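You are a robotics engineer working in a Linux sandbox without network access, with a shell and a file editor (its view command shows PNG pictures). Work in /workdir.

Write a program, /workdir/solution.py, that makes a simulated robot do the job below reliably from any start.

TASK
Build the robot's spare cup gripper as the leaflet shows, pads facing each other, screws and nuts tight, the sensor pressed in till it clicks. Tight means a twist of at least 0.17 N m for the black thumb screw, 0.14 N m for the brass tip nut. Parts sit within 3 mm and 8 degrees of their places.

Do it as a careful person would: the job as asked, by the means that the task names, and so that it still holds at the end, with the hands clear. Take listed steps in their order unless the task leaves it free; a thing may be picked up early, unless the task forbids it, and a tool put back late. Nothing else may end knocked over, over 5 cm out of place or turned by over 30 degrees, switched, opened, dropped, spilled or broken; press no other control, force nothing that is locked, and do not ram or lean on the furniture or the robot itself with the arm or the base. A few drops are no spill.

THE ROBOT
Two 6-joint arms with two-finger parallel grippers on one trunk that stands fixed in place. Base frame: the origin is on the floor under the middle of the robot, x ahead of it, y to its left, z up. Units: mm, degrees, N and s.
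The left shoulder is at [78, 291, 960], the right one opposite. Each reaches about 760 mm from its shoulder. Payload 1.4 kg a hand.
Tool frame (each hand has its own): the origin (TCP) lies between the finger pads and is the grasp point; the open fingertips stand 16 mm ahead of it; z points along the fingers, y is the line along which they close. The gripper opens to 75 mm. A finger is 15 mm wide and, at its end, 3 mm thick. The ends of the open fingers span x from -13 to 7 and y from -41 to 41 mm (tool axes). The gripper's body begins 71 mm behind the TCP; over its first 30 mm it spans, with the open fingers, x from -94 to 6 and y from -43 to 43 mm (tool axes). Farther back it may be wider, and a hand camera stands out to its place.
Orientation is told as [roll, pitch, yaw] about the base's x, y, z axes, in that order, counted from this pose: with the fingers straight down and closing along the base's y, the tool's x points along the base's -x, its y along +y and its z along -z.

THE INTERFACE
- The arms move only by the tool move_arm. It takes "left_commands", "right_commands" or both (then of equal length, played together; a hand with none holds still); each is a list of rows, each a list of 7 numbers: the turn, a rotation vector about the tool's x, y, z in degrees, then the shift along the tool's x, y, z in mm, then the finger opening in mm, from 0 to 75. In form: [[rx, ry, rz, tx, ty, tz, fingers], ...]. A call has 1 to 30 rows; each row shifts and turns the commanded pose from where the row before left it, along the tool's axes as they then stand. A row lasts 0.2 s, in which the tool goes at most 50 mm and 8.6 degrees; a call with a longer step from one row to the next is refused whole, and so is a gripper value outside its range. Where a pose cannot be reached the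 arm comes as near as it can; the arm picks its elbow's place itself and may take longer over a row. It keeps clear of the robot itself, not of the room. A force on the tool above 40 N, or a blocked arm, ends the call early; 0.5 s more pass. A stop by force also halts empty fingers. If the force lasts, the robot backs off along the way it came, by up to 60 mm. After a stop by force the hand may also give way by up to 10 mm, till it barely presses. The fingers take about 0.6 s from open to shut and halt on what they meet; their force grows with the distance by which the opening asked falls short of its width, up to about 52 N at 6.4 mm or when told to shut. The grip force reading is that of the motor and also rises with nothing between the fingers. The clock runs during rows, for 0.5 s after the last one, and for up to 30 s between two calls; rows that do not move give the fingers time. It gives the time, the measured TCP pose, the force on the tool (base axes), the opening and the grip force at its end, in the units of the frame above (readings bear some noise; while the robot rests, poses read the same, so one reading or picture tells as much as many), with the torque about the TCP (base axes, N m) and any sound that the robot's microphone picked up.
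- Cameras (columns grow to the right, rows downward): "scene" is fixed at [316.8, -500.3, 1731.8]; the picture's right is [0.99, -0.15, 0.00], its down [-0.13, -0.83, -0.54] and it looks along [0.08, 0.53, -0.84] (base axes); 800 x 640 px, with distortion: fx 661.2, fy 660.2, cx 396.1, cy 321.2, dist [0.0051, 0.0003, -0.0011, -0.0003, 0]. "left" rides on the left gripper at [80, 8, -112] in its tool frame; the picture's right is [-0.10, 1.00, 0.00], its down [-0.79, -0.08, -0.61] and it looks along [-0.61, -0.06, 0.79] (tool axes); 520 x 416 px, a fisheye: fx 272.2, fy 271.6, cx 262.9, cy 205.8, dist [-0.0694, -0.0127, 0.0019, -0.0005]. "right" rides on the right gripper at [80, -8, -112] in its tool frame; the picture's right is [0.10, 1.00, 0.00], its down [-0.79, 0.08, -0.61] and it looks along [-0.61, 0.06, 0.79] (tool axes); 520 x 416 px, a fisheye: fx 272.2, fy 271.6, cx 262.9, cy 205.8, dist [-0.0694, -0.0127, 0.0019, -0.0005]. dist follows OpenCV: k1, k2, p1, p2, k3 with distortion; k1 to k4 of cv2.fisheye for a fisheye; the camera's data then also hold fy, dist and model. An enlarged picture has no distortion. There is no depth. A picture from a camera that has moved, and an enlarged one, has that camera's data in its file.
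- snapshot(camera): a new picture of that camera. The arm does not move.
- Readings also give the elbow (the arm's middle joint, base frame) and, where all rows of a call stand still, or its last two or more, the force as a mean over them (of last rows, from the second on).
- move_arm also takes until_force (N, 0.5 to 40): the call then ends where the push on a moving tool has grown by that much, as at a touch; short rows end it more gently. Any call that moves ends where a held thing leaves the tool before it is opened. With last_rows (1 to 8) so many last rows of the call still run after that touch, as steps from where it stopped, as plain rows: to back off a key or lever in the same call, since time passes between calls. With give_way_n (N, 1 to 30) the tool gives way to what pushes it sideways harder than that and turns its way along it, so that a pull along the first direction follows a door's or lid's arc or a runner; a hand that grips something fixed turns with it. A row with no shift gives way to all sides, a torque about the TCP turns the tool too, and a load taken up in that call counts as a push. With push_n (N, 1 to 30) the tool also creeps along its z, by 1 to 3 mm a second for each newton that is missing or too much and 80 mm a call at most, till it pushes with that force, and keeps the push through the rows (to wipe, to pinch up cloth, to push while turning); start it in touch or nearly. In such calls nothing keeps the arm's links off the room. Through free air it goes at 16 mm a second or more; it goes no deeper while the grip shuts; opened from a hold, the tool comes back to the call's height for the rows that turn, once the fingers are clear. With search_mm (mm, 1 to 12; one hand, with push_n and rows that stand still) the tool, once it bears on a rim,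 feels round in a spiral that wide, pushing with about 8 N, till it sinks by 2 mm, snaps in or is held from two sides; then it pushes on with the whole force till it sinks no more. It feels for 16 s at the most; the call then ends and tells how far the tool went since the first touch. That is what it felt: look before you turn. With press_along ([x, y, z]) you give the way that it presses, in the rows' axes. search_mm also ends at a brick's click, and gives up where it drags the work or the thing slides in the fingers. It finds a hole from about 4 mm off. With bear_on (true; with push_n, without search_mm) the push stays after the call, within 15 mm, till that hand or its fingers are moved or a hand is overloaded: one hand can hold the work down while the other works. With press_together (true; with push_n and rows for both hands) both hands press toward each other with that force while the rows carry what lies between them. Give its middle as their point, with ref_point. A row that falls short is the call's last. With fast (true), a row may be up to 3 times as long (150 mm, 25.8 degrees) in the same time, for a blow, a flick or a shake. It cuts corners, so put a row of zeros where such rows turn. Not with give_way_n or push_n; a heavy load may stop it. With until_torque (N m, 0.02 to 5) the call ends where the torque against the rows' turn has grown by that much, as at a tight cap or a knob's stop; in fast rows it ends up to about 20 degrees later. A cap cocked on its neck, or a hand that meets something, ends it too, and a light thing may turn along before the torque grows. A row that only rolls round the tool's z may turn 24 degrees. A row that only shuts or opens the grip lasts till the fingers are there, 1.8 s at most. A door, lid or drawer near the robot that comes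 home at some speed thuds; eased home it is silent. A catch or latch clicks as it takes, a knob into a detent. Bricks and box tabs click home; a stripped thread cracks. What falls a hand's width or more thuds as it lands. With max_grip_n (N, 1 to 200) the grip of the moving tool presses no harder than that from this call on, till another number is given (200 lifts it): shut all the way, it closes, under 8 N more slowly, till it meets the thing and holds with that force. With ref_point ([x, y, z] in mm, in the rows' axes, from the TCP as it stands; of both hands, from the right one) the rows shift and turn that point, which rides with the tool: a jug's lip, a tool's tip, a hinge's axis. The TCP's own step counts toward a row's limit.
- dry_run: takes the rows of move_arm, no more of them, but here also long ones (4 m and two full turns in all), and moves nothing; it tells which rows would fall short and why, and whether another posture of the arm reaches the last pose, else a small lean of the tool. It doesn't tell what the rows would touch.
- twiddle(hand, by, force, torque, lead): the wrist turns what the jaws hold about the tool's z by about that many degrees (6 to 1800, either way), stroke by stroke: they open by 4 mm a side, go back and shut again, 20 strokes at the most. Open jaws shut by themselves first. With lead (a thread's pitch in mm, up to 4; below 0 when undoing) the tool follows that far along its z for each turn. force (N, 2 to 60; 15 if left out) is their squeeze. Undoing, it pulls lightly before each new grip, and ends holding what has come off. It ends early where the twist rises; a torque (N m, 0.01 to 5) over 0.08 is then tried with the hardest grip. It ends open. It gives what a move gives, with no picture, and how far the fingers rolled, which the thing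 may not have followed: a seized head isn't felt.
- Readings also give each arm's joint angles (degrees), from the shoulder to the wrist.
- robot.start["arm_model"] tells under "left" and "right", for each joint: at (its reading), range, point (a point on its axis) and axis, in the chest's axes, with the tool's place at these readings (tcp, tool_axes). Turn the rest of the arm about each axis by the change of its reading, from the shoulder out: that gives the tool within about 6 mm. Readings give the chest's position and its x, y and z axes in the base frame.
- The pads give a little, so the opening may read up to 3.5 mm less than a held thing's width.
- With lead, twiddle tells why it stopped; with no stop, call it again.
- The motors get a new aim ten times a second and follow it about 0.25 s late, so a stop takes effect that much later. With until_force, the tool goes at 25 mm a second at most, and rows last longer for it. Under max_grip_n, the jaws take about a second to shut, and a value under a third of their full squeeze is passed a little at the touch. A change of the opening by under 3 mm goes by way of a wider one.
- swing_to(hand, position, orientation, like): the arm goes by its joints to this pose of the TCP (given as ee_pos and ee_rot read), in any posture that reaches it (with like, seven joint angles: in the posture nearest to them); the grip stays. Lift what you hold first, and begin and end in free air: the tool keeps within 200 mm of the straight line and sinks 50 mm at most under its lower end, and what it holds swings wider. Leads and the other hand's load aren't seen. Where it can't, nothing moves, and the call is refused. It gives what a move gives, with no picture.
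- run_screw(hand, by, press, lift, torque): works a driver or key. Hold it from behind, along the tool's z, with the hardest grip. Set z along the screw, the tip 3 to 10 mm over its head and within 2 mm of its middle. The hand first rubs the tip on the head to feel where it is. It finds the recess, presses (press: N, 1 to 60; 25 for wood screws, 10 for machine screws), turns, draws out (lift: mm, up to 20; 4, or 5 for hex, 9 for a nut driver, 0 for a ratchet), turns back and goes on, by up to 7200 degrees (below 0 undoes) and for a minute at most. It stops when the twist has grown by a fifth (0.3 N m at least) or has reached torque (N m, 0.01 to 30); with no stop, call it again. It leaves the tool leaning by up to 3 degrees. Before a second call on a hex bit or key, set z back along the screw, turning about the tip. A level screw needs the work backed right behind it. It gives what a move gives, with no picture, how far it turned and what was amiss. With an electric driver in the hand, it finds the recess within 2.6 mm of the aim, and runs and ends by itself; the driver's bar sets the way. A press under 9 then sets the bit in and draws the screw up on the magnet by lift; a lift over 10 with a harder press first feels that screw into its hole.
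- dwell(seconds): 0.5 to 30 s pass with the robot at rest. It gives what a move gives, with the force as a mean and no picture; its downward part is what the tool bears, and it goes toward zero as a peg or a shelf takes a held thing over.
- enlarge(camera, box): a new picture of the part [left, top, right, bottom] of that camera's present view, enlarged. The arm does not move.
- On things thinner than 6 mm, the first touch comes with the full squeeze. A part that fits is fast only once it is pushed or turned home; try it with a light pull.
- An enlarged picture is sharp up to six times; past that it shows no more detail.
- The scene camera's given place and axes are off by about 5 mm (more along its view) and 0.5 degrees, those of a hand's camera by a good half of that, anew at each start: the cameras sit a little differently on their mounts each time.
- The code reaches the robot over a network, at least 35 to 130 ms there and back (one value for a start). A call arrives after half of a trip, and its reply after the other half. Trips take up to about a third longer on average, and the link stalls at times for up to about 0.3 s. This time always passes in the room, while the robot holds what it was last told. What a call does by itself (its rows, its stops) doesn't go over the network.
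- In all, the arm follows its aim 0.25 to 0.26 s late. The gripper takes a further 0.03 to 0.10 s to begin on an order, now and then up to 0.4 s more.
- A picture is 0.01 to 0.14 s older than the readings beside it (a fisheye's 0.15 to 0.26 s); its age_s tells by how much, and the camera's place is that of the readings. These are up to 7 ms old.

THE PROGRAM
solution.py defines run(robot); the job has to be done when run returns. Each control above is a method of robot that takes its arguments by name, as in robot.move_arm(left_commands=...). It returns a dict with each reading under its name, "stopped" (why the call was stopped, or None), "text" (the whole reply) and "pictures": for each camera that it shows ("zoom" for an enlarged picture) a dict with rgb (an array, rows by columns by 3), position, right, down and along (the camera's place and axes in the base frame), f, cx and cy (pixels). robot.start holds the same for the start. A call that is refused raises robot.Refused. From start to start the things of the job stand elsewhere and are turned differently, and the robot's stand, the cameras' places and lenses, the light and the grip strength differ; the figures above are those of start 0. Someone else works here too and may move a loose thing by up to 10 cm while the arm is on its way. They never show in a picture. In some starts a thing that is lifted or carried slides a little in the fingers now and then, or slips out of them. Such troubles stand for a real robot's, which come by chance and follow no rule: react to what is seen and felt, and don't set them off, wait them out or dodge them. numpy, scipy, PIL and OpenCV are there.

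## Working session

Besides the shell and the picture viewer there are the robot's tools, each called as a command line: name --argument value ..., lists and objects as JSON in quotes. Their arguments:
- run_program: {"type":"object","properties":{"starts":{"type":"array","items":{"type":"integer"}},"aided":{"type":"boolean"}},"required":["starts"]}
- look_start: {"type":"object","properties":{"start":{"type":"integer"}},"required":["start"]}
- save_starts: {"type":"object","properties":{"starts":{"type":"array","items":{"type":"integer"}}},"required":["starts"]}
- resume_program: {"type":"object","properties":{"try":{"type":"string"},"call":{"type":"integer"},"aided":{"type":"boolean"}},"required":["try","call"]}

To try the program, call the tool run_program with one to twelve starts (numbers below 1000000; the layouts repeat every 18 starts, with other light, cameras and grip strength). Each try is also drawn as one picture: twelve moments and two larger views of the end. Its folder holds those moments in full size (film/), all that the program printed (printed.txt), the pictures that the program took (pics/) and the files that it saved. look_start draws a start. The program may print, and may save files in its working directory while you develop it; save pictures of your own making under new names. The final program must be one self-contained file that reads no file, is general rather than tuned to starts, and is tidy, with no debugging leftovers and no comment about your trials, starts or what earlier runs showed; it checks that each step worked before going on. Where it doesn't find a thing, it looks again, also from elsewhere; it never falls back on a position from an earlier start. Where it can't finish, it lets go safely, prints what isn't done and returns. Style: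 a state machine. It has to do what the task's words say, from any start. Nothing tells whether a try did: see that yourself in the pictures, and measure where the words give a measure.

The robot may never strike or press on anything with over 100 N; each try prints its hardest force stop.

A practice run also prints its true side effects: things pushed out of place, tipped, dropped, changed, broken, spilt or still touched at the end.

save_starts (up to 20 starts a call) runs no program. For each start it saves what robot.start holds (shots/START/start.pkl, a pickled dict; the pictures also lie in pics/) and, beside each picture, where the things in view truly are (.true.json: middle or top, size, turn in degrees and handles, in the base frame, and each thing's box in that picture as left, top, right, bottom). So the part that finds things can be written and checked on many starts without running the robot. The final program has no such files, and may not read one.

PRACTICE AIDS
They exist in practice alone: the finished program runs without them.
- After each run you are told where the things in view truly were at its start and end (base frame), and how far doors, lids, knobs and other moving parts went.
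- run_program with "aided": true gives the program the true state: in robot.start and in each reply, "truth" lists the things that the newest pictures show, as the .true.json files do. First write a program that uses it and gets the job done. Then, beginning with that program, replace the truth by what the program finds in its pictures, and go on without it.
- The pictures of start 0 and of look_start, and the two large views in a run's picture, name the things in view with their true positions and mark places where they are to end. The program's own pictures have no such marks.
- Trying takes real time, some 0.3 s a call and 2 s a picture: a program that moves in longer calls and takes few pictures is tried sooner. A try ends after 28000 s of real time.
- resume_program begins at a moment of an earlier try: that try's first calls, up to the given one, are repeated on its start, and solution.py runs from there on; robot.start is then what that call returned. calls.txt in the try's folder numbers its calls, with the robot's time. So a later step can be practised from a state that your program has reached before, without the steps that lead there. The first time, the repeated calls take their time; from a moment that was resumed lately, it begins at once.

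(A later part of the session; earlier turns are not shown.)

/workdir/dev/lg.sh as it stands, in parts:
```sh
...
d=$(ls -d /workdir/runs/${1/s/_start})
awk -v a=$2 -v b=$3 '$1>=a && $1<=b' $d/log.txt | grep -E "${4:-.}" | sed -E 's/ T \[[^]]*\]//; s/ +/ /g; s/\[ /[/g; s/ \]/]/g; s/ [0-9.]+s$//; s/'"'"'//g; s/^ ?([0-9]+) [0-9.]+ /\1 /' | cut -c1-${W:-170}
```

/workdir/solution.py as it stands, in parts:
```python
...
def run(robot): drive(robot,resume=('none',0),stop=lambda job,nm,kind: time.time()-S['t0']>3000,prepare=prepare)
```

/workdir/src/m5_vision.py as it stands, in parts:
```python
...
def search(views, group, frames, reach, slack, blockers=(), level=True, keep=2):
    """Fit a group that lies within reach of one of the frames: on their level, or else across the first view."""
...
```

run_program --starts '[126,127,128,129,131,133,135,136,138,140,141,143]'

```text
start 126: the program ran to its end; ended at 2116 s after 1785 calls; force stops 0; side effects: gripper nut0 is still touched; picture: runs/032_start126/film.png
truly, at the start (base frame, mm): brass pinion middle [582.0, 383.0, 745.0], turned 159.0 degrees; blue cover middle [380.0, 412.0, 755.0], turned -108.0 degrees; jaw rack middle [506.0, 322.0, 786.0], turned -5.0 degrees; steel dowel middle [345.0, -47.0, 759.0], turned -90.0 degrees; white finger middle [602.0, -27.0, 768.0], turned -149.0 degrees; orange pad middle [590.0, -313.0, 762.0], turned 102.0 degrees; grey tip plate middle [343.0, 100.0, 744.0], turned -174.0 degrees; jaw rack middle [589.0, 526.0, 786.0], turned 101.0 degrees; steel dowel middle [344.0, -97.0, 759.0], turned -90.0 degrees; white finger middle [579.0, -192.0, 768.0], turned -102.0 degrees; orange pad middle [515.0, -313.0, 762.0], turned 151.0 degrees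; grey tip plate middle [387.0, 27.0, 744.0], turned -143.0 degrees; cup sensor middle [587.0, 118.0, 750.0], turned -161.0 degrees; black thumb screw middle [589.0, 227.0, 758.0], turned 81.0 degrees; brass tip nut middle [573.0, -100.0, 747.0], turned -66.0 degrees; black thumb screw middle [472.0, -29.0, 758.0], turned 167.0 degrees
truly, at the end (base frame, mm): blue cover middle [480.0, 149.0, 813.0], turned 90.0 degrees; jaw rack middle [475.0, 130.0, 846.0], turned -91.0 degrees; steel dowel middle [497.0, 236.0, 813.0], turned 104.0 degrees; orange pad middle [481.0, 112.0, 850.0], turned -91.0 degrees; grey tip plate middle [480.0, 99.0, 878.0], turned -91.0 degrees; jaw rack middle [485.0, 170.0, 846.0], turned 90.0 degrees; steel dowel middle [463.0, 64.0, 813.0], turned 88.0 degrees; white finger middle [480.0, 98.0, 846.0], turned -91.0 degrees; orange pad middle [481.0, 187.0, 850.0], turned 94.0 degrees; grey tip plate middle [480.0, 201.0, 878.0], turned 91.0 degrees; cup sensor middle [481.0, 149.0, 822.0], turned -144.0 degrees; black thumb screw middle [480.0, 48.0, 820.0], turned 79.0 degrees; brass tip nut middle [354.0, 113.0, 777.0], turned -33.0 degrees; black thumb screw middle [480.0, 252.0, 820.0], turned 153.0 degrees; brass tip nut middle [480.0, 94.0, 890.0], turned 113.0 degrees; parts block middle [374.0, -148.0, 748.0], turned -90.0 degrees
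seated 16 real 3004 cpu 181

start 127: the program ran to its end; ended at 1785 s after 1356 calls; force stops 0; side effects: gripper nut0 is still touched; picture: runs/032_start127/film.png
truly, at the start (base frame, mm): brass pinion middle [460.0, 443.0, 745.0], turned 81.0 degrees; blue cover middle [345.0, 411.0, 755.0], turned -93.0 degrees; jaw rack middle [593.0, 238.0, 786.0], turned -165.0 degrees; steel dowel middle [334.0, 27.0, 759.0], turned -90.0 degrees; white finger middle [453.0, 350.0, 768.0], turned 175.0 degrees; orange pad middle [505.0, -134.0, 762.0], turned 155.0 degrees; grey tip plate middle [505.0, 470.0, 744.0], turned -117.0 degrees; jaw rack middle [356.0, 181.0, 786.0], turned -178.0 degrees; steel dowel middle [334.0, -23.0, 759.0], turned -90.0 degrees; white finger middle [558.0, -218.0, 768.0], turned 82.0 degrees; orange pad middle [419.0, -228.0, 762.0], turned 96.0 degrees; grey tip plate middle [558.0, -45.0, 744.0], turned 155.0 degrees; cup sensor middle [462.0, -280.0, 750.0], turned -56.0 degrees; black thumb screw middle [491.0, -75.0, 758.0], turned -46.0 degrees; brass tip nut middle [470.0, 28.0, 747.0], turned 33.0 degrees; black thumb screw middle [355.0, 133.0, 758.0], turned -96.0 degrees
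truly, at the end (base frame, mm): brass pinion middle [480.0, 200.0, 805.0], turned 90.0 degrees; blue cover middle [480.0, 201.0, 813.0], turned -90.0 degrees; jaw rack middle [475.0, 178.0, 846.0], turned -90.0 degrees; steel dowel middle [497.0, 286.0, 813.0], turned 32.0 degrees; white finger middle [481.0, 263.0, 846.0], turned 91.0 degrees; orange pad middle [482.0, 249.0, 851.0], turned 91.0 degrees; grey tip plate middle [480.0, 148.0, 879.0], turned -90.0 degrees; jaw rack middle [486.0, 231.0, 847.0], turned 90.0 degrees; steel dowel middle [463.0, 114.0, 813.0], turned -119.0 degrees; white finger middle [479.0, 147.0, 846.0], turned -90.0 degrees; orange pad middle [480.0, 161.0, 850.0], turned -90.0 degrees; grey tip plate middle [482.0, 262.0, 879.0], turned 90.0 degrees; cup sensor middle [480.0, 201.0, 820.0], turned 35.0 degrees; black thumb screw middle [480.0, 98.0, 820.0], turned -41.0 degrees; brass tip nut middle [482.0, 267.0, 890.0], turned 43.0 degrees; black thumb screw middle [480.0, 302.0, 820.0], turned -18.0 degrees
seated 16 real 2371 cpu 150

start 128: the program ran to its end; ended at 681 s after 830 calls; force stops 0; side effects: none; picture: runs/032_start128/film.png
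truly, at the start (base frame, mm): brass pinion middle [458.0, 36.0, 745.0], turned -81.0 degrees; blue cover middle [347.0, 199.0, 755.0], turned -93.0 degrees; jaw rack middle [450.0, 146.0, 786.0], turned -19.0 degrees; steel dowel middle [379.0, -346.0, 759.0], turned -89.0 degrees; white finger middle [538.0, -400.0, 768.0], turned 123.0 degrees; orange pad middle [590.0, -277.0, 762.0], turned -109.0 degrees; grey tip plate middle [562.0, 101.0, 744.0], turned 94.0 degrees; jaw rack middle [653.0, 196.0, 786.0], turned 165.0 degrees; steel dowel middle [380.0, -396.0, 759.0], turned -89.0 degrees; white finger middle [391.0, -224.0, 768.0], turned 179.0 degrees; orange pad middle [617.0, -217.0, 762.0], turned -60.0 degrees; grey tip plate middle [382.0, 38.0, 744.0], turned 142.0 degrees; cup sensor middle [530.0, -305.0, 750.0], turned 153.0 degrees; black thumb screw middle [517.0, -415.0, 758.0], turned -157.0 degrees; brass tip nut middle [525.0, -464.0, 747.0], turned 2.0 degrees; black thumb screw middle [571.0, -96.0, 758.0], turned 166.0 degrees
truly, at the end (base frame, mm): brass pinion middle [480.0, -100.0, 805.0], turned -90.0 degrees; blue cover middle [347.0, 199.0, 755.0], turned -93.0 degrees; jaw rack middle [485.0, -77.0, 846.0], turned 90.0 degrees; steel dowel middle [366.0, -351.0, 759.0], turned -12.0 degrees; white finger middle [538.0, -400.0, 768.0], turned 123.0 degrees; orange pad middle [590.0, -277.0, 762.0], turned -109.0 degrees; grey tip plate middle [562.0, 101.0, 744.0], turned 94.0 degrees; jaw rack middle [476.0, -122.0, 846.0], turned -89.0 degrees; steel dowel middle [453.0, -391.0, 759.0], turned -174.0 degrees; white finger middle [391.0, -224.0, 768.0], turned 179.0 degrees; orange pad middle [617.0, -217.0, 762.0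], turned -60.0 degrees; grey tip plate middle [382.0, 38.0, 744.0], turned 142.0 degrees; cup sensor middle [530.0, -305.0, 750.0], turned 153.0 degrees; black thumb screw middle [517.0, -415.0, 758.0], turned -157.0 degrees; brass tip nut middle [525.0, -464.0, 747.0], turned 2.0 degrees; black thumb screw middle [571.0, -96.0, 758.0], turned 166.0 degrees
seated 3 real 1382 cpu 77

start 129: the program ran to its end; ended at 2091 s after 1813 calls; force stops 0; side effects: none; picture: runs/032_start129/film.png
truly, at the start (base frame, mm): brass pinion middle [587.0, -91.0, 745.0], turned -14.0 degrees; blue cover middle [681.0, 322.0, 755.0], turned -143.0 degrees; jaw rack middle [732.0, 49.0, 786.0], turned 117.0 degrees; steel dowel middle [305.0, -37.0, 759.0], turned -132.0 degrees; white finger middle [671.0, 158.0, 768.0], turned 168.0 degrees; orange pad middle [350.0, 39.0, 762.0], turned 167.0 degrees; grey tip plate middle [406.0, 23.0, 744.0], turned -180.0 degrees; jaw rack middle [575.0, 194.0, 786.0], turned 148.0 degrees; steel dowel middle [271.0, -74.0, 759.0], turned -132.0 degrees; white finger middle [421.0, -236.0, 768.0], turned -67.0 degrees; orange pad middle [436.0, -103.0, 762.0], turned -38.0 degrees; grey tip plate middle [537.0, -122.0, 744.0], turned -13.0 degrees; cup sensor middle [402.0, -153.0, 750.0], turned -36.0 degrees; black thumb screw middle [495.0, 125.0, 758.0], turned -146.0 degrees; brass tip nut middle [433.0, -315.0, 747.0], turned -44.0 degrees; black thumb screw middle [466.0, -145.0, 758.0], turned 87.0 degrees
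truly, at the end (base frame, mm): blue cover middle [552.0, 14.0, 813.0], turned 45.0 degrees; jaw rack middle [531.0, 1.0, 846.0], turned -135.0 degrees; steel dowel middle [624.0, 63.0, 813.0], turned -124.0 degrees; white finger middle [592.0, 54.0, 846.0], turned 45.0 degrees; orange pad middle [521.0, -14.0, 850.0], turned -136.0 degrees; grey tip plate middle [512.0, -24.0, 878.0], turned -136.0 degrees; jaw rack middle [572.0, 28.0, 846.0], turned 44.0 degrees; steel dowel middle [479.0, -34.0, 813.0], turned 169.0 degrees; white finger middle [511.0, -25.0, 846.0], turned -136.0 degrees; orange pad middle [582.0, 44.0, 850.0], turned 45.0 degrees; grey tip plate middle [591.0, 54.0, 878.0], turned 45.0 degrees; cup sensor middle [552.0, 14.0, 820.0], turned -23.0 degrees; black thumb screw middle [624.0, 87.0, 820.0], turned 145.0 degrees; brass tip nut middle [509.0, -28.0, 890.0], turned -68.0 degrees; black thumb screw middle [479.0, -58.0, 820.0], turned 63.0 degrees; brass tip nut middle [594.0, 57.0, 890.0], turned -146.0 degrees
seated 17 real 2971 cpu 177

start 131: the program ran to its end; ended at 1960 s after 1903 calls; force stops 7, the hardest at 58 N; side effects: none; picture: runs/032_start131/film.png
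truly, at the start (base frame, mm): brass pinion middle [450.0, 341.0, 745.0], turned 179.0 degrees; blue cover middle [365.0, 403.0, 755.0], turned -91.0 degrees; jaw rack middle [619.0, 160.0, 786.0], turned -174.0 degrees; steel dowel middle [360.0, -90.0, 759.0], turned -90.0 degrees; white finger middle [455.0, -352.0, 768.0], turned 17.0 degrees; orange pad middle [323.0, -397.0, 762.0], turned 121.0 degrees; grey tip plate middle [329.0, 17.0, 744.0], turned -131.0 degrees; jaw rack middle [573.0, 280.0, 786.0], turned 97.0 degrees; steel dowel middle [360.0, -140.0, 759.0], turned -90.0 degrees; white finger middle [611.0, -230.0, 768.0], turned -18.0 degrees; orange pad middle [569.0, -76.0, 762.0], turned 166.0 degrees; grey tip plate middle [431.0, -30.0, 744.0], turned 145.0 degrees; cup sensor middle [560.0, -199.0, 750.0], turned -134.0 degrees; black thumb screw middle [490.0, -156.0, 758.0], turned -19.0 degrees; brass tip nut middle [642.0, -285.0, 747.0], turned 64.0 degrees; black thumb screw middle [356.0, 110.0, 758.0], turned 85.0 degrees
truly, at the end (base frame, mm): brass pinion middle [480.0, 100.0, 805.0], turned 180.0 degrees; blue cover middle [480.0, 100.0, 813.0], turned 90.0 degrees; jaw rack middle [475.0, 85.0, 846.0], turned -89.0 degrees; steel dowel middle [497.0, 186.0, 813.0], turned 148.0 degrees; white finger middle [481.0, 154.0, 846.0], turned 93.0 degrees; orange pad middle [481.0, 140.0, 850.0], turned 94.0 degrees; grey tip plate middle [329.0, 17.0, 744.0], turned -131.0 degrees; jaw rack middle [485.0, 122.0, 846.0], turned 90.0 degrees; steel dowel middle [463.0, 14.0, 813.0], turned -77.0 degrees; white finger middle [480.0, 53.0, 846.0], turned -90.0 degrees; orange pad middle [543.0, -66.0, 747.0], turned -89.0 degrees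; grey tip plate middle [431.0, -30.0, 744.0], turned 145.0 degrees; cup sensor middle [480.0, 100.0, 820.0], turned -116.0 degrees; black thumb screw middle [480.0, -2.0, 820.0], turned -106.0 degrees; brass tip nut middle [642.0, -285.0, 747.0], turned 64.0 degrees; black thumb screw middle [480.0, 202.0, 820.0], turned 53.0 degrees
seated 12 real 3006 cpu 167

start 133: the program ran to its end; ended at 2029 s after 1767 calls; force stops 0; side effects: none; picture: runs/032_start133/film.png
truly, at the start (base frame, mm): brass pinion middle [479.0, 339.0, 745.0], turned -66.0 degrees; blue cover middle [353.0, 314.0, 755.0], turned -84.0 degrees; jaw rack middle [489.0, 198.0, 786.0], turned 82.0 degrees; steel dowel middle [342.0, -182.0, 759.0], turned -93.0 degrees; white finger middle [578.0, -24.0, 768.0], turned -80.0 degrees; orange pad middle [392.0, -500.0, 762.0], turned 104.0 degrees; grey tip plate middle [353.0, 148.0, 744.0], turned -169.0 degrees; jaw rack middle [374.0, 77.0, 786.0], turned 33.0 degrees; steel dowel middle [340.0, -232.0, 759.0], turned -93.0 degrees; white finger middle [589.0, -198.0, 768.0], turned 91.0 degrees; orange pad middle [471.0, -173.0, 762.0], turned -167.0 degrees; grey tip plate middle [517.0, -133.0, 744.0], turned 159.0 degrees; cup sensor middle [472.0, -320.0, 750.0], turned -126.0 degrees; black thumb screw middle [536.0, -274.0, 758.0], turned -19.0 degrees; brass tip nut middle [599.0, -328.0, 747.0], turned 2.0 degrees; black thumb screw middle [598.0, -140.0, 758.0], turned -173.0 degrees
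truly, at the end (base frame, mm): brass pinion middle [480.0, 0.0, 805.0], turned -90.0 degrees; blue cover middle [480.0, -1.0, 813.0], turned -90.0 degrees; jaw rack middle [485.0, 22.0, 846.0], turned 89.0 degrees; white finger middle [480.0, -54.0, 846.0], turned -90.0 degrees; orange pad middle [480.0, 39.0, 850.0], turned 89.0 degrees; grey tip plate middle [480.0, 53.0, 878.0], turned 91.0 degrees; jaw rack middle [475.0, -21.0, 846.0], turned -90.0 degrees; steel dowel middle [463.0, -86.0, 813.0], turned -180.0 degrees; white finger middle [480.0, 54.0, 846.0], turned 89.0 degrees; orange pad middle [480.0, -39.0, 850.0], turned -90.0 degrees; grey tip plate middle [480.0, -52.0, 878.0], turned -90.0 degrees; cup sensor middle [480.0, -1.0, 820.0], turned -109.0 degrees; black thumb screw middle [480.0, -102.0, 820.0], turned -60.0 degrees; brass tip nut middle [480.0, 58.0, 890.0], turned 0.0 degrees; black thumb screw middle [480.0, 102.0, 820.0], turned 108.0 degrees; brass tip nut middle [480.0, -57.0, 890.0], turned 93.0 degrees
seated 17 real 2922 cpu 183

start 135: the program ran to its end; ended at 2098 s after 2090 calls; force stops 0; side effects: gripper pad1 is still touched; picture: runs/032_start135/film.png
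truly, at the start (base frame, mm): brass pinion middle [422.0, 52.0, 745.0], turned 18.0 degrees; blue cover middle [434.0, 460.0, 755.0], turned -93.0 degrees; jaw rack middle [600.0, 372.0, 786.0], turned -132.0 degrees; steel dowel middle [436.0, -69.0, 759.0], turned -89.0 degrees; white finger middle [692.0, -129.0, 768.0], turned -100.0 degrees; orange pad middle [400.0, 168.0, 762.0], turned 91.0 degrees; grey tip plate middle [418.0, 263.0, 744.0], turned -135.0 degrees; jaw rack middle [637.0, 508.0, 786.0], turned 157.0 degrees; steel dowel middle [436.0, -119.0, 759.0], turned -89.0 degrees; white finger middle [607.0, -182.0, 768.0], turned 168.0 degrees; orange pad middle [568.0, -179.0, 747.0], turned -103.0 degrees; grey tip plate middle [615.0, -50.0, 744.0], turned 100.0 degrees; cup sensor middle [468.0, 12.0, 750.0], turned -179.0 degrees; black thumb screw middle [677.0, -314.0, 758.0], turned -157.0 degrees; brass tip nut middle [487.0, -337.0, 747.0], turned 151.0 degrees; black thumb screw middle [400.0, -247.0, 758.0], turned 84.0 degrees
truly, at the end (base frame, mm): brass pinion middle [530.0, 150.0, 805.0], turned 0.0 degrees; blue cover middle [530.0, 151.0, 813.0], turned 90.0 degrees; jaw rack middle [526.0, 127.0, 846.0], turned -90.0 degrees; white finger middle [530.0, 95.0, 846.0], turned -91.0 degrees; orange pad middle [531.0, 192.0, 850.0], turned 92.0 degrees; grey tip plate middle [418.0, 263.0, 744.0], turned -135.0 degrees; jaw rack middle [535.0, 175.0, 846.0], turned 90.0 degrees; steel dowel middle [487.0, 30.0, 743.0], turned -111.0 degrees; white finger middle [531.0, 206.0, 846.0], turned 91.0 degrees; orange pad middle [535.0, 109.0, 902.0], turned -93.0 degrees; grey tip plate middle [615.0, -50.0, 744.0], turned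 100.0 degrees; cup sensor middle [530.0, 151.0, 820.0], turned -133.0 degrees; black thumb screw middle [530.0, 252.0, 820.0], turned 57.0 degrees; brass tip nut middle [487.0, -337.0, 747.0], turned 151.0 degrees; black thumb screw middle [530.0, 48.0, 820.0], turned 67.0 degrees; brass tip nut middle [668.0, -246.0, 747.0], turned -178.0 degrees
seated 12 real 3061 cpu 181

start 136: the program ran to its end; ended at 2315 s after 2397 calls; force stops 0; side effects: gripper nut0 is still touched; picture: runs/032_start136/film.png
truly, at the start (base frame, mm): brass pinion middle [480.0, 108.0, 745.0], turned 166.0 degrees; blue cover middle [375.0, 10.0, 755.0], turned -93.0 degrees; jaw rack middle [501.0, -15.0, 786.0], turned -99.0 degrees; steel dowel middle [343.0, -381.0, 759.0], turned -81.0 degrees; white finger middle [352.0, -301.0, 768.0], turned -29.0 degrees; orange pad middle [517.0, -682.0, 762.0], turned 24.0 degrees; grey tip plate middle [365.0, -245.0, 744.0], turned -92.0 degrees; jaw rack middle [642.0, 168.0, 786.0], turned -98.0 degrees; steel dowel middle [351.0, -430.0, 759.0], turned -81.0 degrees; white finger middle [411.0, -707.0, 768.0], turned -1.0 degrees; orange pad middle [605.0, -537.0, 762.0], turned -118.0 degrees; grey tip plate middle [586.0, -149.0, 744.0], turned 178.0 degrees; cup sensor middle [590.0, -251.0, 750.0], turned 69.0 degrees; black thumb screw middle [328.0, -180.0, 758.0], turned 103.0 degrees; brass tip nut middle [530.0, -545.0, 747.0], turned -9.0 degrees; black thumb screw middle [515.0, -427.0, 758.0], turned -95.0 degrees
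truly, at the end (base frame, mm): brass pinion middle [480.0, -200.0, 805.0], turned 90.0 degrees; blue cover middle [480.0, -200.0, 813.0], turned 90.0 degrees; jaw rack middle [476.0, -223.0, 847.0], turned -90.0 degrees; steel dowel middle [497.0, -114.0, 813.0], turned 34.0 degrees; white finger middle [481.0, -255.0, 846.0], turned -89.0 degrees; orange pad middle [480.0, -160.0, 850.0], turned 89.0 degrees; grey tip plate middle [481.0, -253.0, 879.0], turned -89.0 degrees; jaw rack middle [485.0, -178.0, 846.0], turned 89.0 degrees; steel dowel middle [463.0, -286.0, 813.0], turned -144.0 degrees; white finger middle [480.0, -146.0, 846.0], turned 89.0 degrees; orange pad middle [481.0, -240.0, 850.0], turned -89.0 degrees; grey tip plate middle [480.0, -147.0, 878.0], turned 89.0 degrees; cup sensor middle [480.0, -200.0, 820.0], turned 24.0 degrees; black thumb screw middle [480.0, -302.0, 820.0], turned -25.0 degrees; brass tip nut middle [482.0, -258.0, 896.0], turned 26.0 degrees; black thumb screw middle [480.0, -98.0, 820.0], turned -114.0 degrees
seated 16 real 3173 cpu 197

start 138: the program ran to its end; ended at 2140 s after 1919 calls; force stops 0; side effects: gripper nut1 is still touched; picture: runs/032_start138/film.png
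truly, at the start (base frame, mm): brass pinion middle [501.0, 431.0, 745.0], turned -17.0 degrees; blue cover middle [340.0, 327.0, 755.0], turned -93.0 degrees; jaw rack middle [509.0, 287.0, 786.0], turned -177.0 degrees; steel dowel middle [342.0, -111.0, 759.0], turned -85.0 degrees; white finger middle [495.0, -285.0, 768.0], turned -72.0 degrees; orange pad middle [564.0, -15.0, 762.0], turned 109.0 degrees; grey tip plate middle [635.0, -59.0, 744.0], turned -69.0 degrees; jaw rack middle [504.0, 546.0, 786.0], turned 176.0 degrees; steel dowel middle [346.0, -161.0, 759.0], turned -85.0 degrees; white finger middle [502.0, -422.0, 768.0], turned -85.0 degrees; orange pad middle [373.0, -407.0, 762.0], turned -42.0 degrees; grey tip plate middle [415.0, -36.0, 744.0], turned 171.0 degrees; cup sensor middle [384.0, 56.0, 750.0], turned 61.0 degrees; black thumb screw middle [486.0, -85.0, 758.0], turned 31.0 degrees; brass tip nut middle [652.0, -224.0, 747.0], turned 109.0 degrees; black thumb screw middle [553.0, -179.0, 758.0], turned -15.0 degrees
truly, at the end (base frame, mm): brass pinion middle [480.0, 100.0, 805.0], turned -90.0 degrees; blue cover middle [480.0, 100.0, 813.0], turned 90.0 degrees; jaw rack middle [485.0, 122.0, 846.0], turned 90.0 degrees; white finger middle [480.0, 53.0, 846.0], turned -90.0 degrees; orange pad middle [480.0, 68.0, 851.0], turned -91.0 degrees; grey tip plate middle [479.0, 55.0, 878.0], turned -90.0 degrees; jaw rack middle [475.0, 86.0, 847.0], turned -90.0 degrees; steel dowel middle [463.0, 14.0, 813.0], turned -136.0 degrees; white finger middle [480.0, 154.0, 846.0], turned 90.0 degrees; orange pad middle [480.0, 139.0, 850.0], turned 90.0 degrees; cup sensor middle [480.0, 100.0, 820.0], turned 107.0 degrees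; black thumb screw middle [480.0, 202.0, 820.0], turned -37.0 degrees; brass tip nut middle [652.0, -224.0, 747.0], turned 109.0 degrees; black thumb screw middle [480.0, -2.0, 820.0], turned -106.0 degrees; brass tip nut middle [479.0, 50.0, 890.0], turned -176.0 degrees; parts block middle [380.0, -208.0, 748.0], turned -85.0 degrees
seated 16 real 2986 cpu 215

start 140: the program ran to its end; ended at 824 s after 543 calls; force stops 0; side effects: none; picture: runs/032_start140/film.png
truly, at the start (base frame, mm): brass pinion middle [375.0, 558.0, 745.0], turned 25.0 degrees; blue cover middle [40.0, 576.0, 755.0], turned -51.0 degrees; jaw rack middle [152.0, 675.0, 786.0], turned -91.0 degrees; steel dowel middle [326.0, 227.0, 759.0], turned -41.0 degrees; white finger middle [200.0, 363.0, 768.0], turned 106.0 degrees; orange pad middle [569.0, 255.0, 762.0], turned 23.0 degrees; grey tip plate middle [499.0, 416.0, 744.0], turned 36.0 degrees; jaw rack middle [345.0, 603.0, 786.0], turned 45.0 degrees; steel dowel middle [364.0, 194.0, 759.0], turned -41.0 degrees; white finger middle [495.0, 259.0, 768.0], turned -36.0 degrees; orange pad middle [598.0, 210.0, 762.0], turned -143.0 degrees; grey tip plate middle [263.0, 336.0, 744.0], turned 22.0 degrees; cup sensor middle [559.0, 403.0, 750.0], turned 53.0 degrees; black thumb screw middle [585.0, 320.0, 758.0], turned -54.0 degrees; brass tip nut middle [484.0, 361.0, 747.0], turned -48.0 degrees; black thumb screw middle [651.0, 338.0, 758.0], turned 101.0 degrees
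truly, at the end (base frame, mm): brass pinion middle [304.0, 445.0, 805.0], turned 45.0 degrees; blue cover middle [305.0, 446.0, 822.0], turned 135.0 degrees; jaw rack middle [317.0, 426.0, 846.0], turned -45.0 degrees; white finger middle [200.0, 363.0, 768.0], turned 106.0 degrees; orange pad middle [569.0, 255.0, 762.0], turned 23.0 degrees; grey tip plate middle [499.0, 416.0, 744.0], turned 36.0 degrees; jaw rack middle [292.0, 465.0, 846.0], turned 135.0 degrees; white finger middle [495.0, 259.0, 768.0], turned -36.0 degrees; orange pad middle [598.0, 210.0, 762.0], turned -143.0 degrees; grey tip plate middle [263.0, 336.0, 744.0], turned 22.0 degrees; cup sensor middle [559.0, 403.0, 750.0], turned 53.0 degrees; black thumb screw middle [376.0, 373.0, 821.0], turned -50.0 degrees; brass tip nut middle [484.0, 361.0, 747.0], turned -48.0 degrees; black thumb screw middle [651.0, 338.0, 758.0], turned 101.0 degrees; brass tip nut middle [645.0, 157.0, 747.0], turned 78.0 degrees; parts block middle [421.0, 184.0, 748.0], turned -41.0 degrees
seated 7 real 1400 cpu 95

start 141: the program ran to its end; ended at 189 s after 187 calls; force stops 0; side effects: none; picture: runs/032_start141/film.png
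truly, at the start (base frame, mm): brass pinion middle [567.0, 134.0, 745.0], turned 22.0 degrees; blue cover middle [391.0, 436.0, 755.0], turned -109.0 degrees; jaw rack middle [547.0, 352.0, 786.0], turned 49.0 degrees; steel dowel middle [349.0, -12.0, 759.0], turned -80.0 degrees; white finger middle [466.0, -362.0, 768.0], turned 146.0 degrees; orange pad middle [616.0, 84.0, 762.0], turned 75.0 degrees; grey tip plate middle [571.0, -24.0, 744.0], turned 22.0 degrees; jaw rack middle [598.0, 503.0, 786.0], turned 154.0 degrees; steel dowel middle [358.0, -62.0, 759.0], turned -80.0 degrees; white finger middle [516.0, -99.0, 768.0], turned -148.0 degrees; orange pad middle [570.0, 34.0, 762.0], turned -165.0 degrees; grey tip plate middle [344.0, 155.0, 744.0], turned 39.0 degrees; cup sensor middle [375.0, 66.0, 750.0], turned -147.0 degrees; black thumb screw middle [317.0, 280.0, 758.0], turned -70.0 degrees; brass tip nut middle [491.0, -281.0, 747.0], turned -138.0 degrees; black thumb screw middle [368.0, 255.0, 758.0], turned 47.0 degrees
truly, at the end (base frame, mm): brass pinion middle [567.0, 134.0, 745.0], turned 22.0 degrees; blue cover middle [391.0, 436.0, 755.0], turned -109.0 degrees; jaw rack middle [547.0, 352.0, 786.0], turned 49.0 degrees; steel dowel middle [349.0, -12.0, 759.0], turned -80.0 degrees; white finger middle [466.0, -362.0, 768.0], turned 146.0 degrees; orange pad middle [448.0, 328.0, 762.0], turned 64.0 degrees; grey tip plate middle [571.0, -24.0, 744.0], turned 22.0 degrees; jaw rack middle [598.0, 503.0, 786.0], turned 154.0 degrees; steel dowel middle [358.0, -62.0, 759.0], turned -80.0 degrees; white finger middle [516.0, -99.0, 768.0], turned -148.0 degrees; orange pad middle [570.0, 34.0, 762.0], turned -165.0 degrees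; grey tip plate middle [344.0, 155.0, 744.0], turned 39.0 degrees; cup sensor middle [375.0, 66.0, 750.0], turned -147.0 degrees; black thumb screw middle [317.0, 280.0, 758.0], turned -70.0 degrees; brass tip nut middle [491.0, -281.0, 747.0], turned -138.0 degrees; black thumb screw middle [368.0, 255.0, 758.0], turned 47.0 degrees
seated 0 real 452 cpu 47

start 143: the program ran to its end; ended at 605 s after 637 calls; force stops 0; side effects: none; picture: runs/032_start143/film.png
truly, at the start (base frame, mm): brass pinion middle [500.0, 291.0, 745.0], turned -54.0 degrees; blue cover middle [424.0, 412.0, 755.0], turned -92.0 degrees; jaw rack middle [359.0, 432.0, 786.0], turned -91.0 degrees; steel dowel middle [476.0, 13.0, 759.0], turned -93.0 degrees; white finger middle [385.0, 187.0, 768.0], turned -141.0 degrees; orange pad middle [578.0, -264.0, 762.0], turned -136.0 degrees; grey tip plate middle [357.0, 304.0, 744.0], turned 129.0 degrees; jaw rack middle [586.0, 310.0, 786.0], turned 158.0 degrees; steel dowel middle [473.0, -37.0, 759.0], turned -93.0 degrees; white finger middle [612.0, 111.0, 768.0], turned 32.0 degrees; orange pad middle [526.0, -263.0, 762.0], turned 69.0 degrees; grey tip plate middle [548.0, 384.0, 744.0], turned 65.0 degrees; cup sensor middle [390.0, -208.0, 750.0], turned 87.0 degrees; black thumb screw middle [623.0, 235.0, 758.0], turned -76.0 degrees; brass tip nut middle [638.0, -180.0, 747.0], turned 111.0 degrees; black thumb screw middle [641.0, -111.0, 758.0], turned 11.0 degrees
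truly, at the end (base frame, mm): brass pinion middle [530.0, 150.0, 805.0], turned 0.0 degrees; blue cover middle [532.0, 150.0, 822.0], turned 90.0 degrees; jaw rack middle [526.0, 129.0, 846.0], turned -90.0 degrees; white finger middle [385.0, 187.0, 768.0], turned -141.0 degrees; orange pad middle [578.0, -264.0, 762.0], turned -136.0 degrees; grey tip plate middle [357.0, 304.0, 744.0], turned 129.0 degrees; jaw rack middle [535.0, 172.0, 846.0], turned 90.0 degrees; steel dowel middle [514.0, 64.0, 813.0], turned -34.0 degrees; white finger middle [416.0, 86.0, 768.0], turned 61.0 degrees; orange pad middle [526.0, -263.0, 762.0], turned 69.0 degrees; grey tip plate middle [548.0, 384.0, 744.0], turned 65.0 degrees; cup sensor middle [390.0, -208.0, 750.0], turned 87.0 degrees; black thumb screw middle [626.0, 277.0, 749.0], turned -56.0 degrees; brass tip nut middle [638.0, -180.0, 747.0], turned 111.0 degrees; black thumb screw middle [641.0, -111.0, 758.0], turned 11.0 degrees; brass tip nut middle [620.0, 19.0, 747.0], turned -170.0 degrees
seated 6 real 1225 cpu 71
```

```bash
cd /workdir; cat > dev/summ.py <<'E'
"""summ.py 032 [starts]: one compact story per run."""
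import sys,glob,re
for d in sorted(glob.glob('/workdir/runs/%s_*'%sys.argv[1])):
    if sys.argv[2:] and d.split('start')[1] not in sys.argv[2:]: continue
    out=[]; dips=0; winds=0; last=''
    for l in open(d+'/log.txt'):
        w=l.split()
        if 'Error' in l: out.append('ERROR '+l.strip()[:90])
        if len(w)<3 or not w[0].isdigit(): continue
        last=w[0]+'@'+w[1]
        if w[2]=='PLAN':
            mm=re.match(r'.*PLAN (.*) (left|right) cost (\S+) lean \[(.*), (.*)\] (\w+)',l)
            out.append('| %s %s%s %s%s'%(w[0],{'seat':'','relay':'*','rough':'**'}.get(mm[6],mm[6]+' '),mm[1].split()[-1],mm[2][0],mm[4]+('' if abs(int(mm[4])-int(mm[5]))<3 else '/'+mm[5])))
        if w[2]=='DIP' and w[3]!='0': dips+=1
        if w[2]=='WIND': winds+=1
        if w[2] in('STATE','SETBACK'):
            if dips: out.append('+%d'%dips)
            if winds: out.append('w%d'%winds)
            dips=winds=0
        if w[2]=='SETBACK': out.append('!!%s %s!!'%(w[0],' '.join(w[3:]).replace('the ','')[:70]))
        if w[2]=='NOTE': out.append('(%s %s)'%(w[0],' '.join(w[3:])[:70]))
        if w[2]=='SEATED':
            mm=re.match(r'.*SEATED .*? ([\d.]+) \[(.*)\]',l); v=[float(x) for x in mm[2].split()]
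            if float(mm[1])<0.45 or max(map(abs,v[:3]))>1.5: out.append('?%s%s'%(mm[1],[round(x,1) for x in v[:3]]))
        if 'heard' in l and 'snap' not in l: out.append('<%s %s>'%(w[0],l.split('heard')[1].split()[1]))
        if re.search('force on the|blocked|out of reach',l) and w[2]!='SETBACK' and w[2]!='PRINT': out.append('<%s %s>'%(w[0],re.search('force on the|blocked|out of reach',l)[0].split()[0]))
    print('==',d.split('start')[1],'L%d'%(int(d.split('start')[1])%18),last,' '.join(out))
E
python dev/summ.py 032
```

```text
== 126 L0 1785@2116.3 | 41 pinion l20 +2 | 105 rack l20 | 150 rack l35 | 192 dowel l-1 | 227 dowel l1 | 261 cover l20 | 319 screw l20 w24 | 413 screw l25 w31 !!554 jaws lost thumb screw!! w7 | 600 sensor l20 <629 pop> | 633 *finger r25 <662 force> | 666 finger l26 +3 ?0.79[3.3, 0.0, -0.3] | 773 *finger r40 <796 force> | 800 finger l26 +11 !!1118 finger does not go in!! <1129 force> | 1133 finger l26 +1 | 1191 *pad r20 <1216 force> | 1220 pad l21 +1 | 1281 pad r50 <1450 force> +7 ?0.83[-1.7, -0.3, -0.3] | 1475 plate l-10 !!1480 tip plate is not where it was seen!! | 1480 plate l0 ?0.76[2.2, -0.3, 1.3] | 1562 plate l20 ?0.73[-2.0, -0.4, -0.1] | 1623 nut r40 w17 | 1738 *nut r25 <1761 force> | 1765 nut l10
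== 127 L1 1356@1784.5 | 40 pinion l10 +1 | 98 rack l0 | 134 rack l24 +2 | 205 dowel l-1 | 233 dowel l-1 +1 ?0.29[-0.1, 0.6, 0.2] | 279 cover l0 | 335 screw l0 w22 | 429 screw l30 w27 !!554 jaws lost thumb screw!! w6 | 591 *sensor r20 <627 force> | 631 sensor l9 | 668 finger l25 | 715 *finger r20 <737 force> | 741 finger l-20 | 809 pad l41 | 859 *pad r20 <882 force> | 886 pad l11 ?0.8[0.8, -1.6, 0.2] | 934 plate l20 +8 | 1082 plate l35 +2 | 1163 nut l10 w12 !!1235 jaws lost tip nut!! w1 !!1251 jaws lost tip nut!! w5 !!1272 jaws lost tip nut!! w1 !!1284 jaws lost tip nut!! w1 !!1301 jaws lost tip nut!! w1 !!1318 jaws lost tip nut!! w10 !!1356 jaws lost tip nut!!
== 128 L2 830@680.7 | 60 pinion l40 | 110 rack l35 | 160 *rack l35 <185 force> | 189 rack r25 +8 | 439 dowel r0 <459 thud> !!459 right arm was stopped on its way: stopped in row 11 (right hand): held!! | 465 dowel r0 +11 !!757 dowel does not go in!! <768 force> | 772 dowel r0 !!791 jaws did not close on dowel!! | 791 dowel r1 !!802 jaws did not close on dowel!! | 802 dowel r1 !!812 jaws did not close on dowel!! | 812 dowel r1 !!821 jaws did not close on dowel!! | 821 dowel r1 !!830 jaws did not close on dowel!!
== 129 L3 1813@2091.3 | 34 pinion r35 +3 | 117 rack l40 | 178 **rack l60 <195 force> !!199 no jaw rack is in sight!! | 209 rack r30 ?0.66[-2.5, -0.2, -0.1] | 266 dowel r-30 +1 | 313 dowel l45 | 346 *cover l40 <367 force> | 371 cover r35 +8 | 563 screw r20 w17 | 651 screw l40 +2 w51 | 834 sensor l30 | 877 finger r25 ?0.78[2.2, -0.1, -0.1] | 956 *finger l40 <973 force> | 977 finger l40 | 1056 pad r30 +1 | 1134 pad r46 +7 | 1331 plate r30 | 1381 *plate r20 <1400 force> | 1404 plate l40 | 1458 nut r30 w33 | 1598 *nut r-10 <1626 force> | 1630 nut l40 +1 w25
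== 131 L5 1903@1958.7 | 39 pinion l20 | 89 rack l20 | 124 rack l40 +2 | 202 dowel l-1 | 240 dowel r30 | 293 cover l19 ?0.53[0.3, -0.7, 2.1] | 345 screw l0 w23 !!448 jaws lost thumb screw!! w7 | 483 screw r25 +2 w25 | 600 sensor r35 | 640 *finger r0 <657 force> | 661 finger l20 +12 !!953 finger does not go in!! <964 force> | 968 finger l21 | 1046 *finger r30 <1070 force> | 1074 finger l25 ?0.89[3.4, -0.1, 0.7] | 1166 *pad r1 <1183 force> | 1187 pad l20 +11 !!1421 pad does not go in!! <1430 force> | 1434 pad l21 +7 | 1588 pad r46 +11 !!1878 pad does not go in!! <1881 force> !!1881 right arm was stopped on its way: stopped in row 23 (right hand): forc!! <1883 force> <1884 force> <1886 force> <1887 force> <1888 force> <1889 force> <1890 force> | 1894 pad r46 !!1898 pad is not where it was seen!!
== 133 L7 1767@2028.7 | 62 pinion l25 | 94 rack l20 | 138 rack l40 +3 | 232 dowel r0 +7 | 380 dowel l35 +1 | 419 cover l30 | 476 screw r20 w21 | 558 screw r40 w22 | 658 sensor r25 | 688 finger r40 | 742 finger l50 ?0.78[4.0, -0.6, -0.4] | 838 pad r30 +6 | 985 *pad r0 <1010 force> | 1014 pad l30 +11 !!1267 pad does not go in!! <1278 force> | 1282 pad l32 +1 | 1350 plate l25 +1 | 1422 **plate r-20 <1444 force> | 1448 plate r25 +1 | 1507 nut r25 !!1511 tip nut is not where it was seen!! | 1520 nut r25 !!1523 tip nut is not where it was seen!! | 1531 nut r25 w21 | 1640 nut r35 w30
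== 135 L9 2090@2097.6 | 46 pinion l20 | 86 rack l25 | 133 rack l40 | 174 dowel l-20 +4 | 263 dowel l35 +11 !!415 dowel does not go in!! <426 force> | 430 dowel l30 ?0.11[-0.1, 0.1, -0.0] | 471 cover l30 | 571 screw r35 w30 | 706 *screw r40/-32 <726 force> | 730 screw l29/-40 +11 !!969 thumb screw does not go in!! <980 force> | 984 screw l29/-40 +1 w25 | 1102 sensor l20 | 1127 *finger r30 <1154 force> | 1158 finger l20 | 1225 *finger r50 !!1230 finger lies otherwise than was thought!! | 1234 *finger r55 <1253 force> | 1257 *finger l60/-30 !!1262 finger is not where it was seen!! | 1266 finger l25 !!1270 finger is not where it was seen!! | 1270 finger l35 +4 | 1403 pad l-20 +11 !!1677 pad does not go in!! <1688 force> | 1692 pad l-20 +2 ?0.43[-2.3, 0.4, 1.5] | 1787 *pad r40/-50 <1811 force> | 1815 pad l30 +11 !!2090 pad does not go in!!
== 136 L10 2397@2314.5 | 39 pinion r30 | 85 rack r20 | 120 *rack l40 <155 force> | 159 rack r25 ?0.62[3.6, 0.5, -0.1] | 235 dowel r0 +2 | 334 dowel r0 +11 | 626 cover r0 | 731 screw r0 w27 | 865 screw r20 +11 !!1144 thumb screw does not go in!! <1155 force> | 1159 screw r20 +11 !!1449 thumb screw does not go in!! <1456 force> | 1460 screw r20 w17 | 1560 sensor r25 | 1594 finger r10 ?0.75[-1.7, 0.7, -0.1] | 1650 finger r25 !!1670 jaws did not close on finger!! | 1670 finger r26 !!1674 finger is not where it was seen!! | 1674 *finger r20 <1701 force> | 1705 finger r-35/55 | 1767 **pad r36 <1793 force> | 1797 pad r1 | 1850 **pad r35 <1878 force> | 1882 pad r10 +1 | 1930 plate r10 +1 | 1989 plate r35 +3 | 2061 nut r20 w14 | 2171 nut r25 +9
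== 138 L12 1919@2140.4 | 36 pinion l10 | 96 rack l10 ?0.65[-2.8, 0.1, -0.0] | 130 *rack l20 !!146 jaw rack slipped out of jaws!! | 152 rack l20 +1 | 204 dowel l-1 +2 | 260 dowel r-29 +2 ?0.0[0.0, 0.0, 0.0] | 338 cover l20 | 392 screw r25 w23 | 496 screw l30 w22 | 585 sensor l10 | 615 finger r40 | 682 *finger r10 <707 force> | 711 finger l-20 ?0.66[-2.0, 0.0, 0.2] | 784 *pad r0 <811 force> | 815 pad l10 +11 !!1097 pad does not go in!! <1107 force> | 1111 pad l11 +11 !!1354 pad does not go in!! <1361 force> | 1365 pad l11 +2 ?0.67[-2.5, 0.5, -0.4] | 1432 **pad r30 | 1457 pad l20 | 1489 plate l25 !!1507 left arm was stopped on its way: stopped in row 8 (left hand): held th!! | 1513 plate r40 | 1567 *plate l10 !!1572 tip plate is not where it was seen!! | 1577 plate l25 +3 | 1682 nut r35 w14 !!1784 jaws lost tip nut!! <1788 out> w1 !!1801 jaws lost tip nut!! w16 !!1850 jaws lost tip nut!! w1 !!1867 jaws lost tip nut!! w1 !!1884 jaws lost tip nut!! w1 !!1901 jaws lost tip nut!! <1907 out> <1908 out> w1 !!1919 jaws lost tip nut!!
== 140 L14 543@824.0 | 50 pinion l0 | 95 rack l0 +1 | 136 rack l0 | 174 dowel l0 | 203 dowel l0 | 231 cover l0 ?0.34[0.4, -0.4, 0.7] | 294 screw l25 w14 !!371 thumb screw is not tight!! w8 !!400 thumb screw is not tight!! w7 !!425 thumb screw is not tight!! w7 !!452 thumb screw is not tight!! w7 !!477 thumb screw is not tight!! w7 !!506 thumb screw is not tight!! w11 !!543 thumb screw is not tight!!
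== 141 L15 187@188.6 | 40 **pad l35 <78 force> | 82 pinion l25 !!85 pinion is not where it was seen!! | 98 pinion l25 !!102 pinion is not where it was seen!! | 116 pinion l25 !!119 pinion is not where it was seen!! | 133 pinion l25 !!136 pinion is not where it was seen!! | 150 pinion l25 !!153 pinion is not where it was seen!! | 167 pinion l25 !!170 pinion is not where it was seen!! | 184 pinion l25 !!187 pinion is not where it was seen!!
== 143 L17 637@604.8 | 35 *finger l35 <71 force> | 75 pinion l25 | 109 rack l20 | 158 rack l25 +11 | 364 dowel l-20 | 414 dowel l35 | 446 cover l30 ?0.29[-0.5, -0.3, 0.4] | 528 screw l30 !!532 thumb screw is not where it was seen!! | 532 screw r40 !!550 right hand's camera could not be calibrated!! | 550 screw r40 !!568 right hand's camera could not be calibrated!! | 568 screw r40 !!585 right hand's camera could not be calibrated!! | 585 screw r40 !!602 right hand's camera could not be calibrated!! | 602 screw r40 !!619 right hand's camera could not be calibrated!! | 619 screw r40 !!637 right hand's camera could not be calibrated!!
```

```bash
cd /workdir && ls && wc -l src/*.py && ls dev && ls runs 2>/dev/null | tail -20
```

```text
dev
pics
runs
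shots
snap
solution.py
src
start0
view
   118 src/m1_geom.py
   136 src/m2_kin.py
   192 src/m3_shapes.py
   325 src/m4_parts.py
   224 src/m5_vision.py
   271 src/m6_arm.py
   314 src/m7_cell.py
   161 src/m8_finder.py
   227 src/m9_plan.py
   323 src/ma_skills.py
   161 src/mb_job.py
  2452 total
__pycache__
cal_005_start0.pkl
cal_005_start18.pkl
calobj_005_start0.pkl
calobj_005_start18.pkl
d_b.py
d_bl.py
d_cal.py
d_cal2.py
d_col.py
d_dry.py
d_dry2.py
d_fing.py
d_fing2.py
d_fr.py
d_fr2.py
d_fr3.py
d_house.py
d_kn.py
d_parts.py
d_sim.py
d_st.py
d_tw.py
d_x.py
dims.py
dryD.pkl
ed.py
emu.py
fingP.pkl
found_104.pkl
found_105.pkl
found_107.pkl
found_92.pkl
found_93.pkl
found_94.pkl
found_96.pkl
found_99.pkl
harness.py
lay.py
leaf.py
lg.sh
mont.py
off.py
rs.sh
sf.py
show7.py
sol_collect.py
summ.py
t0.py
t1.py
t_find.py
t_id.py
t_plan.py
t_str.py
truths.py
util.py
031_start109
031_start113
031_start115
031_start116
031_start119
031_start120
031_start121
031_start124
032_start126
032_start127
032_start128
032_start129
032_start131
032_start133
032_start135
032_start136
032_start138
032_start140
032_start141
032_start143
```

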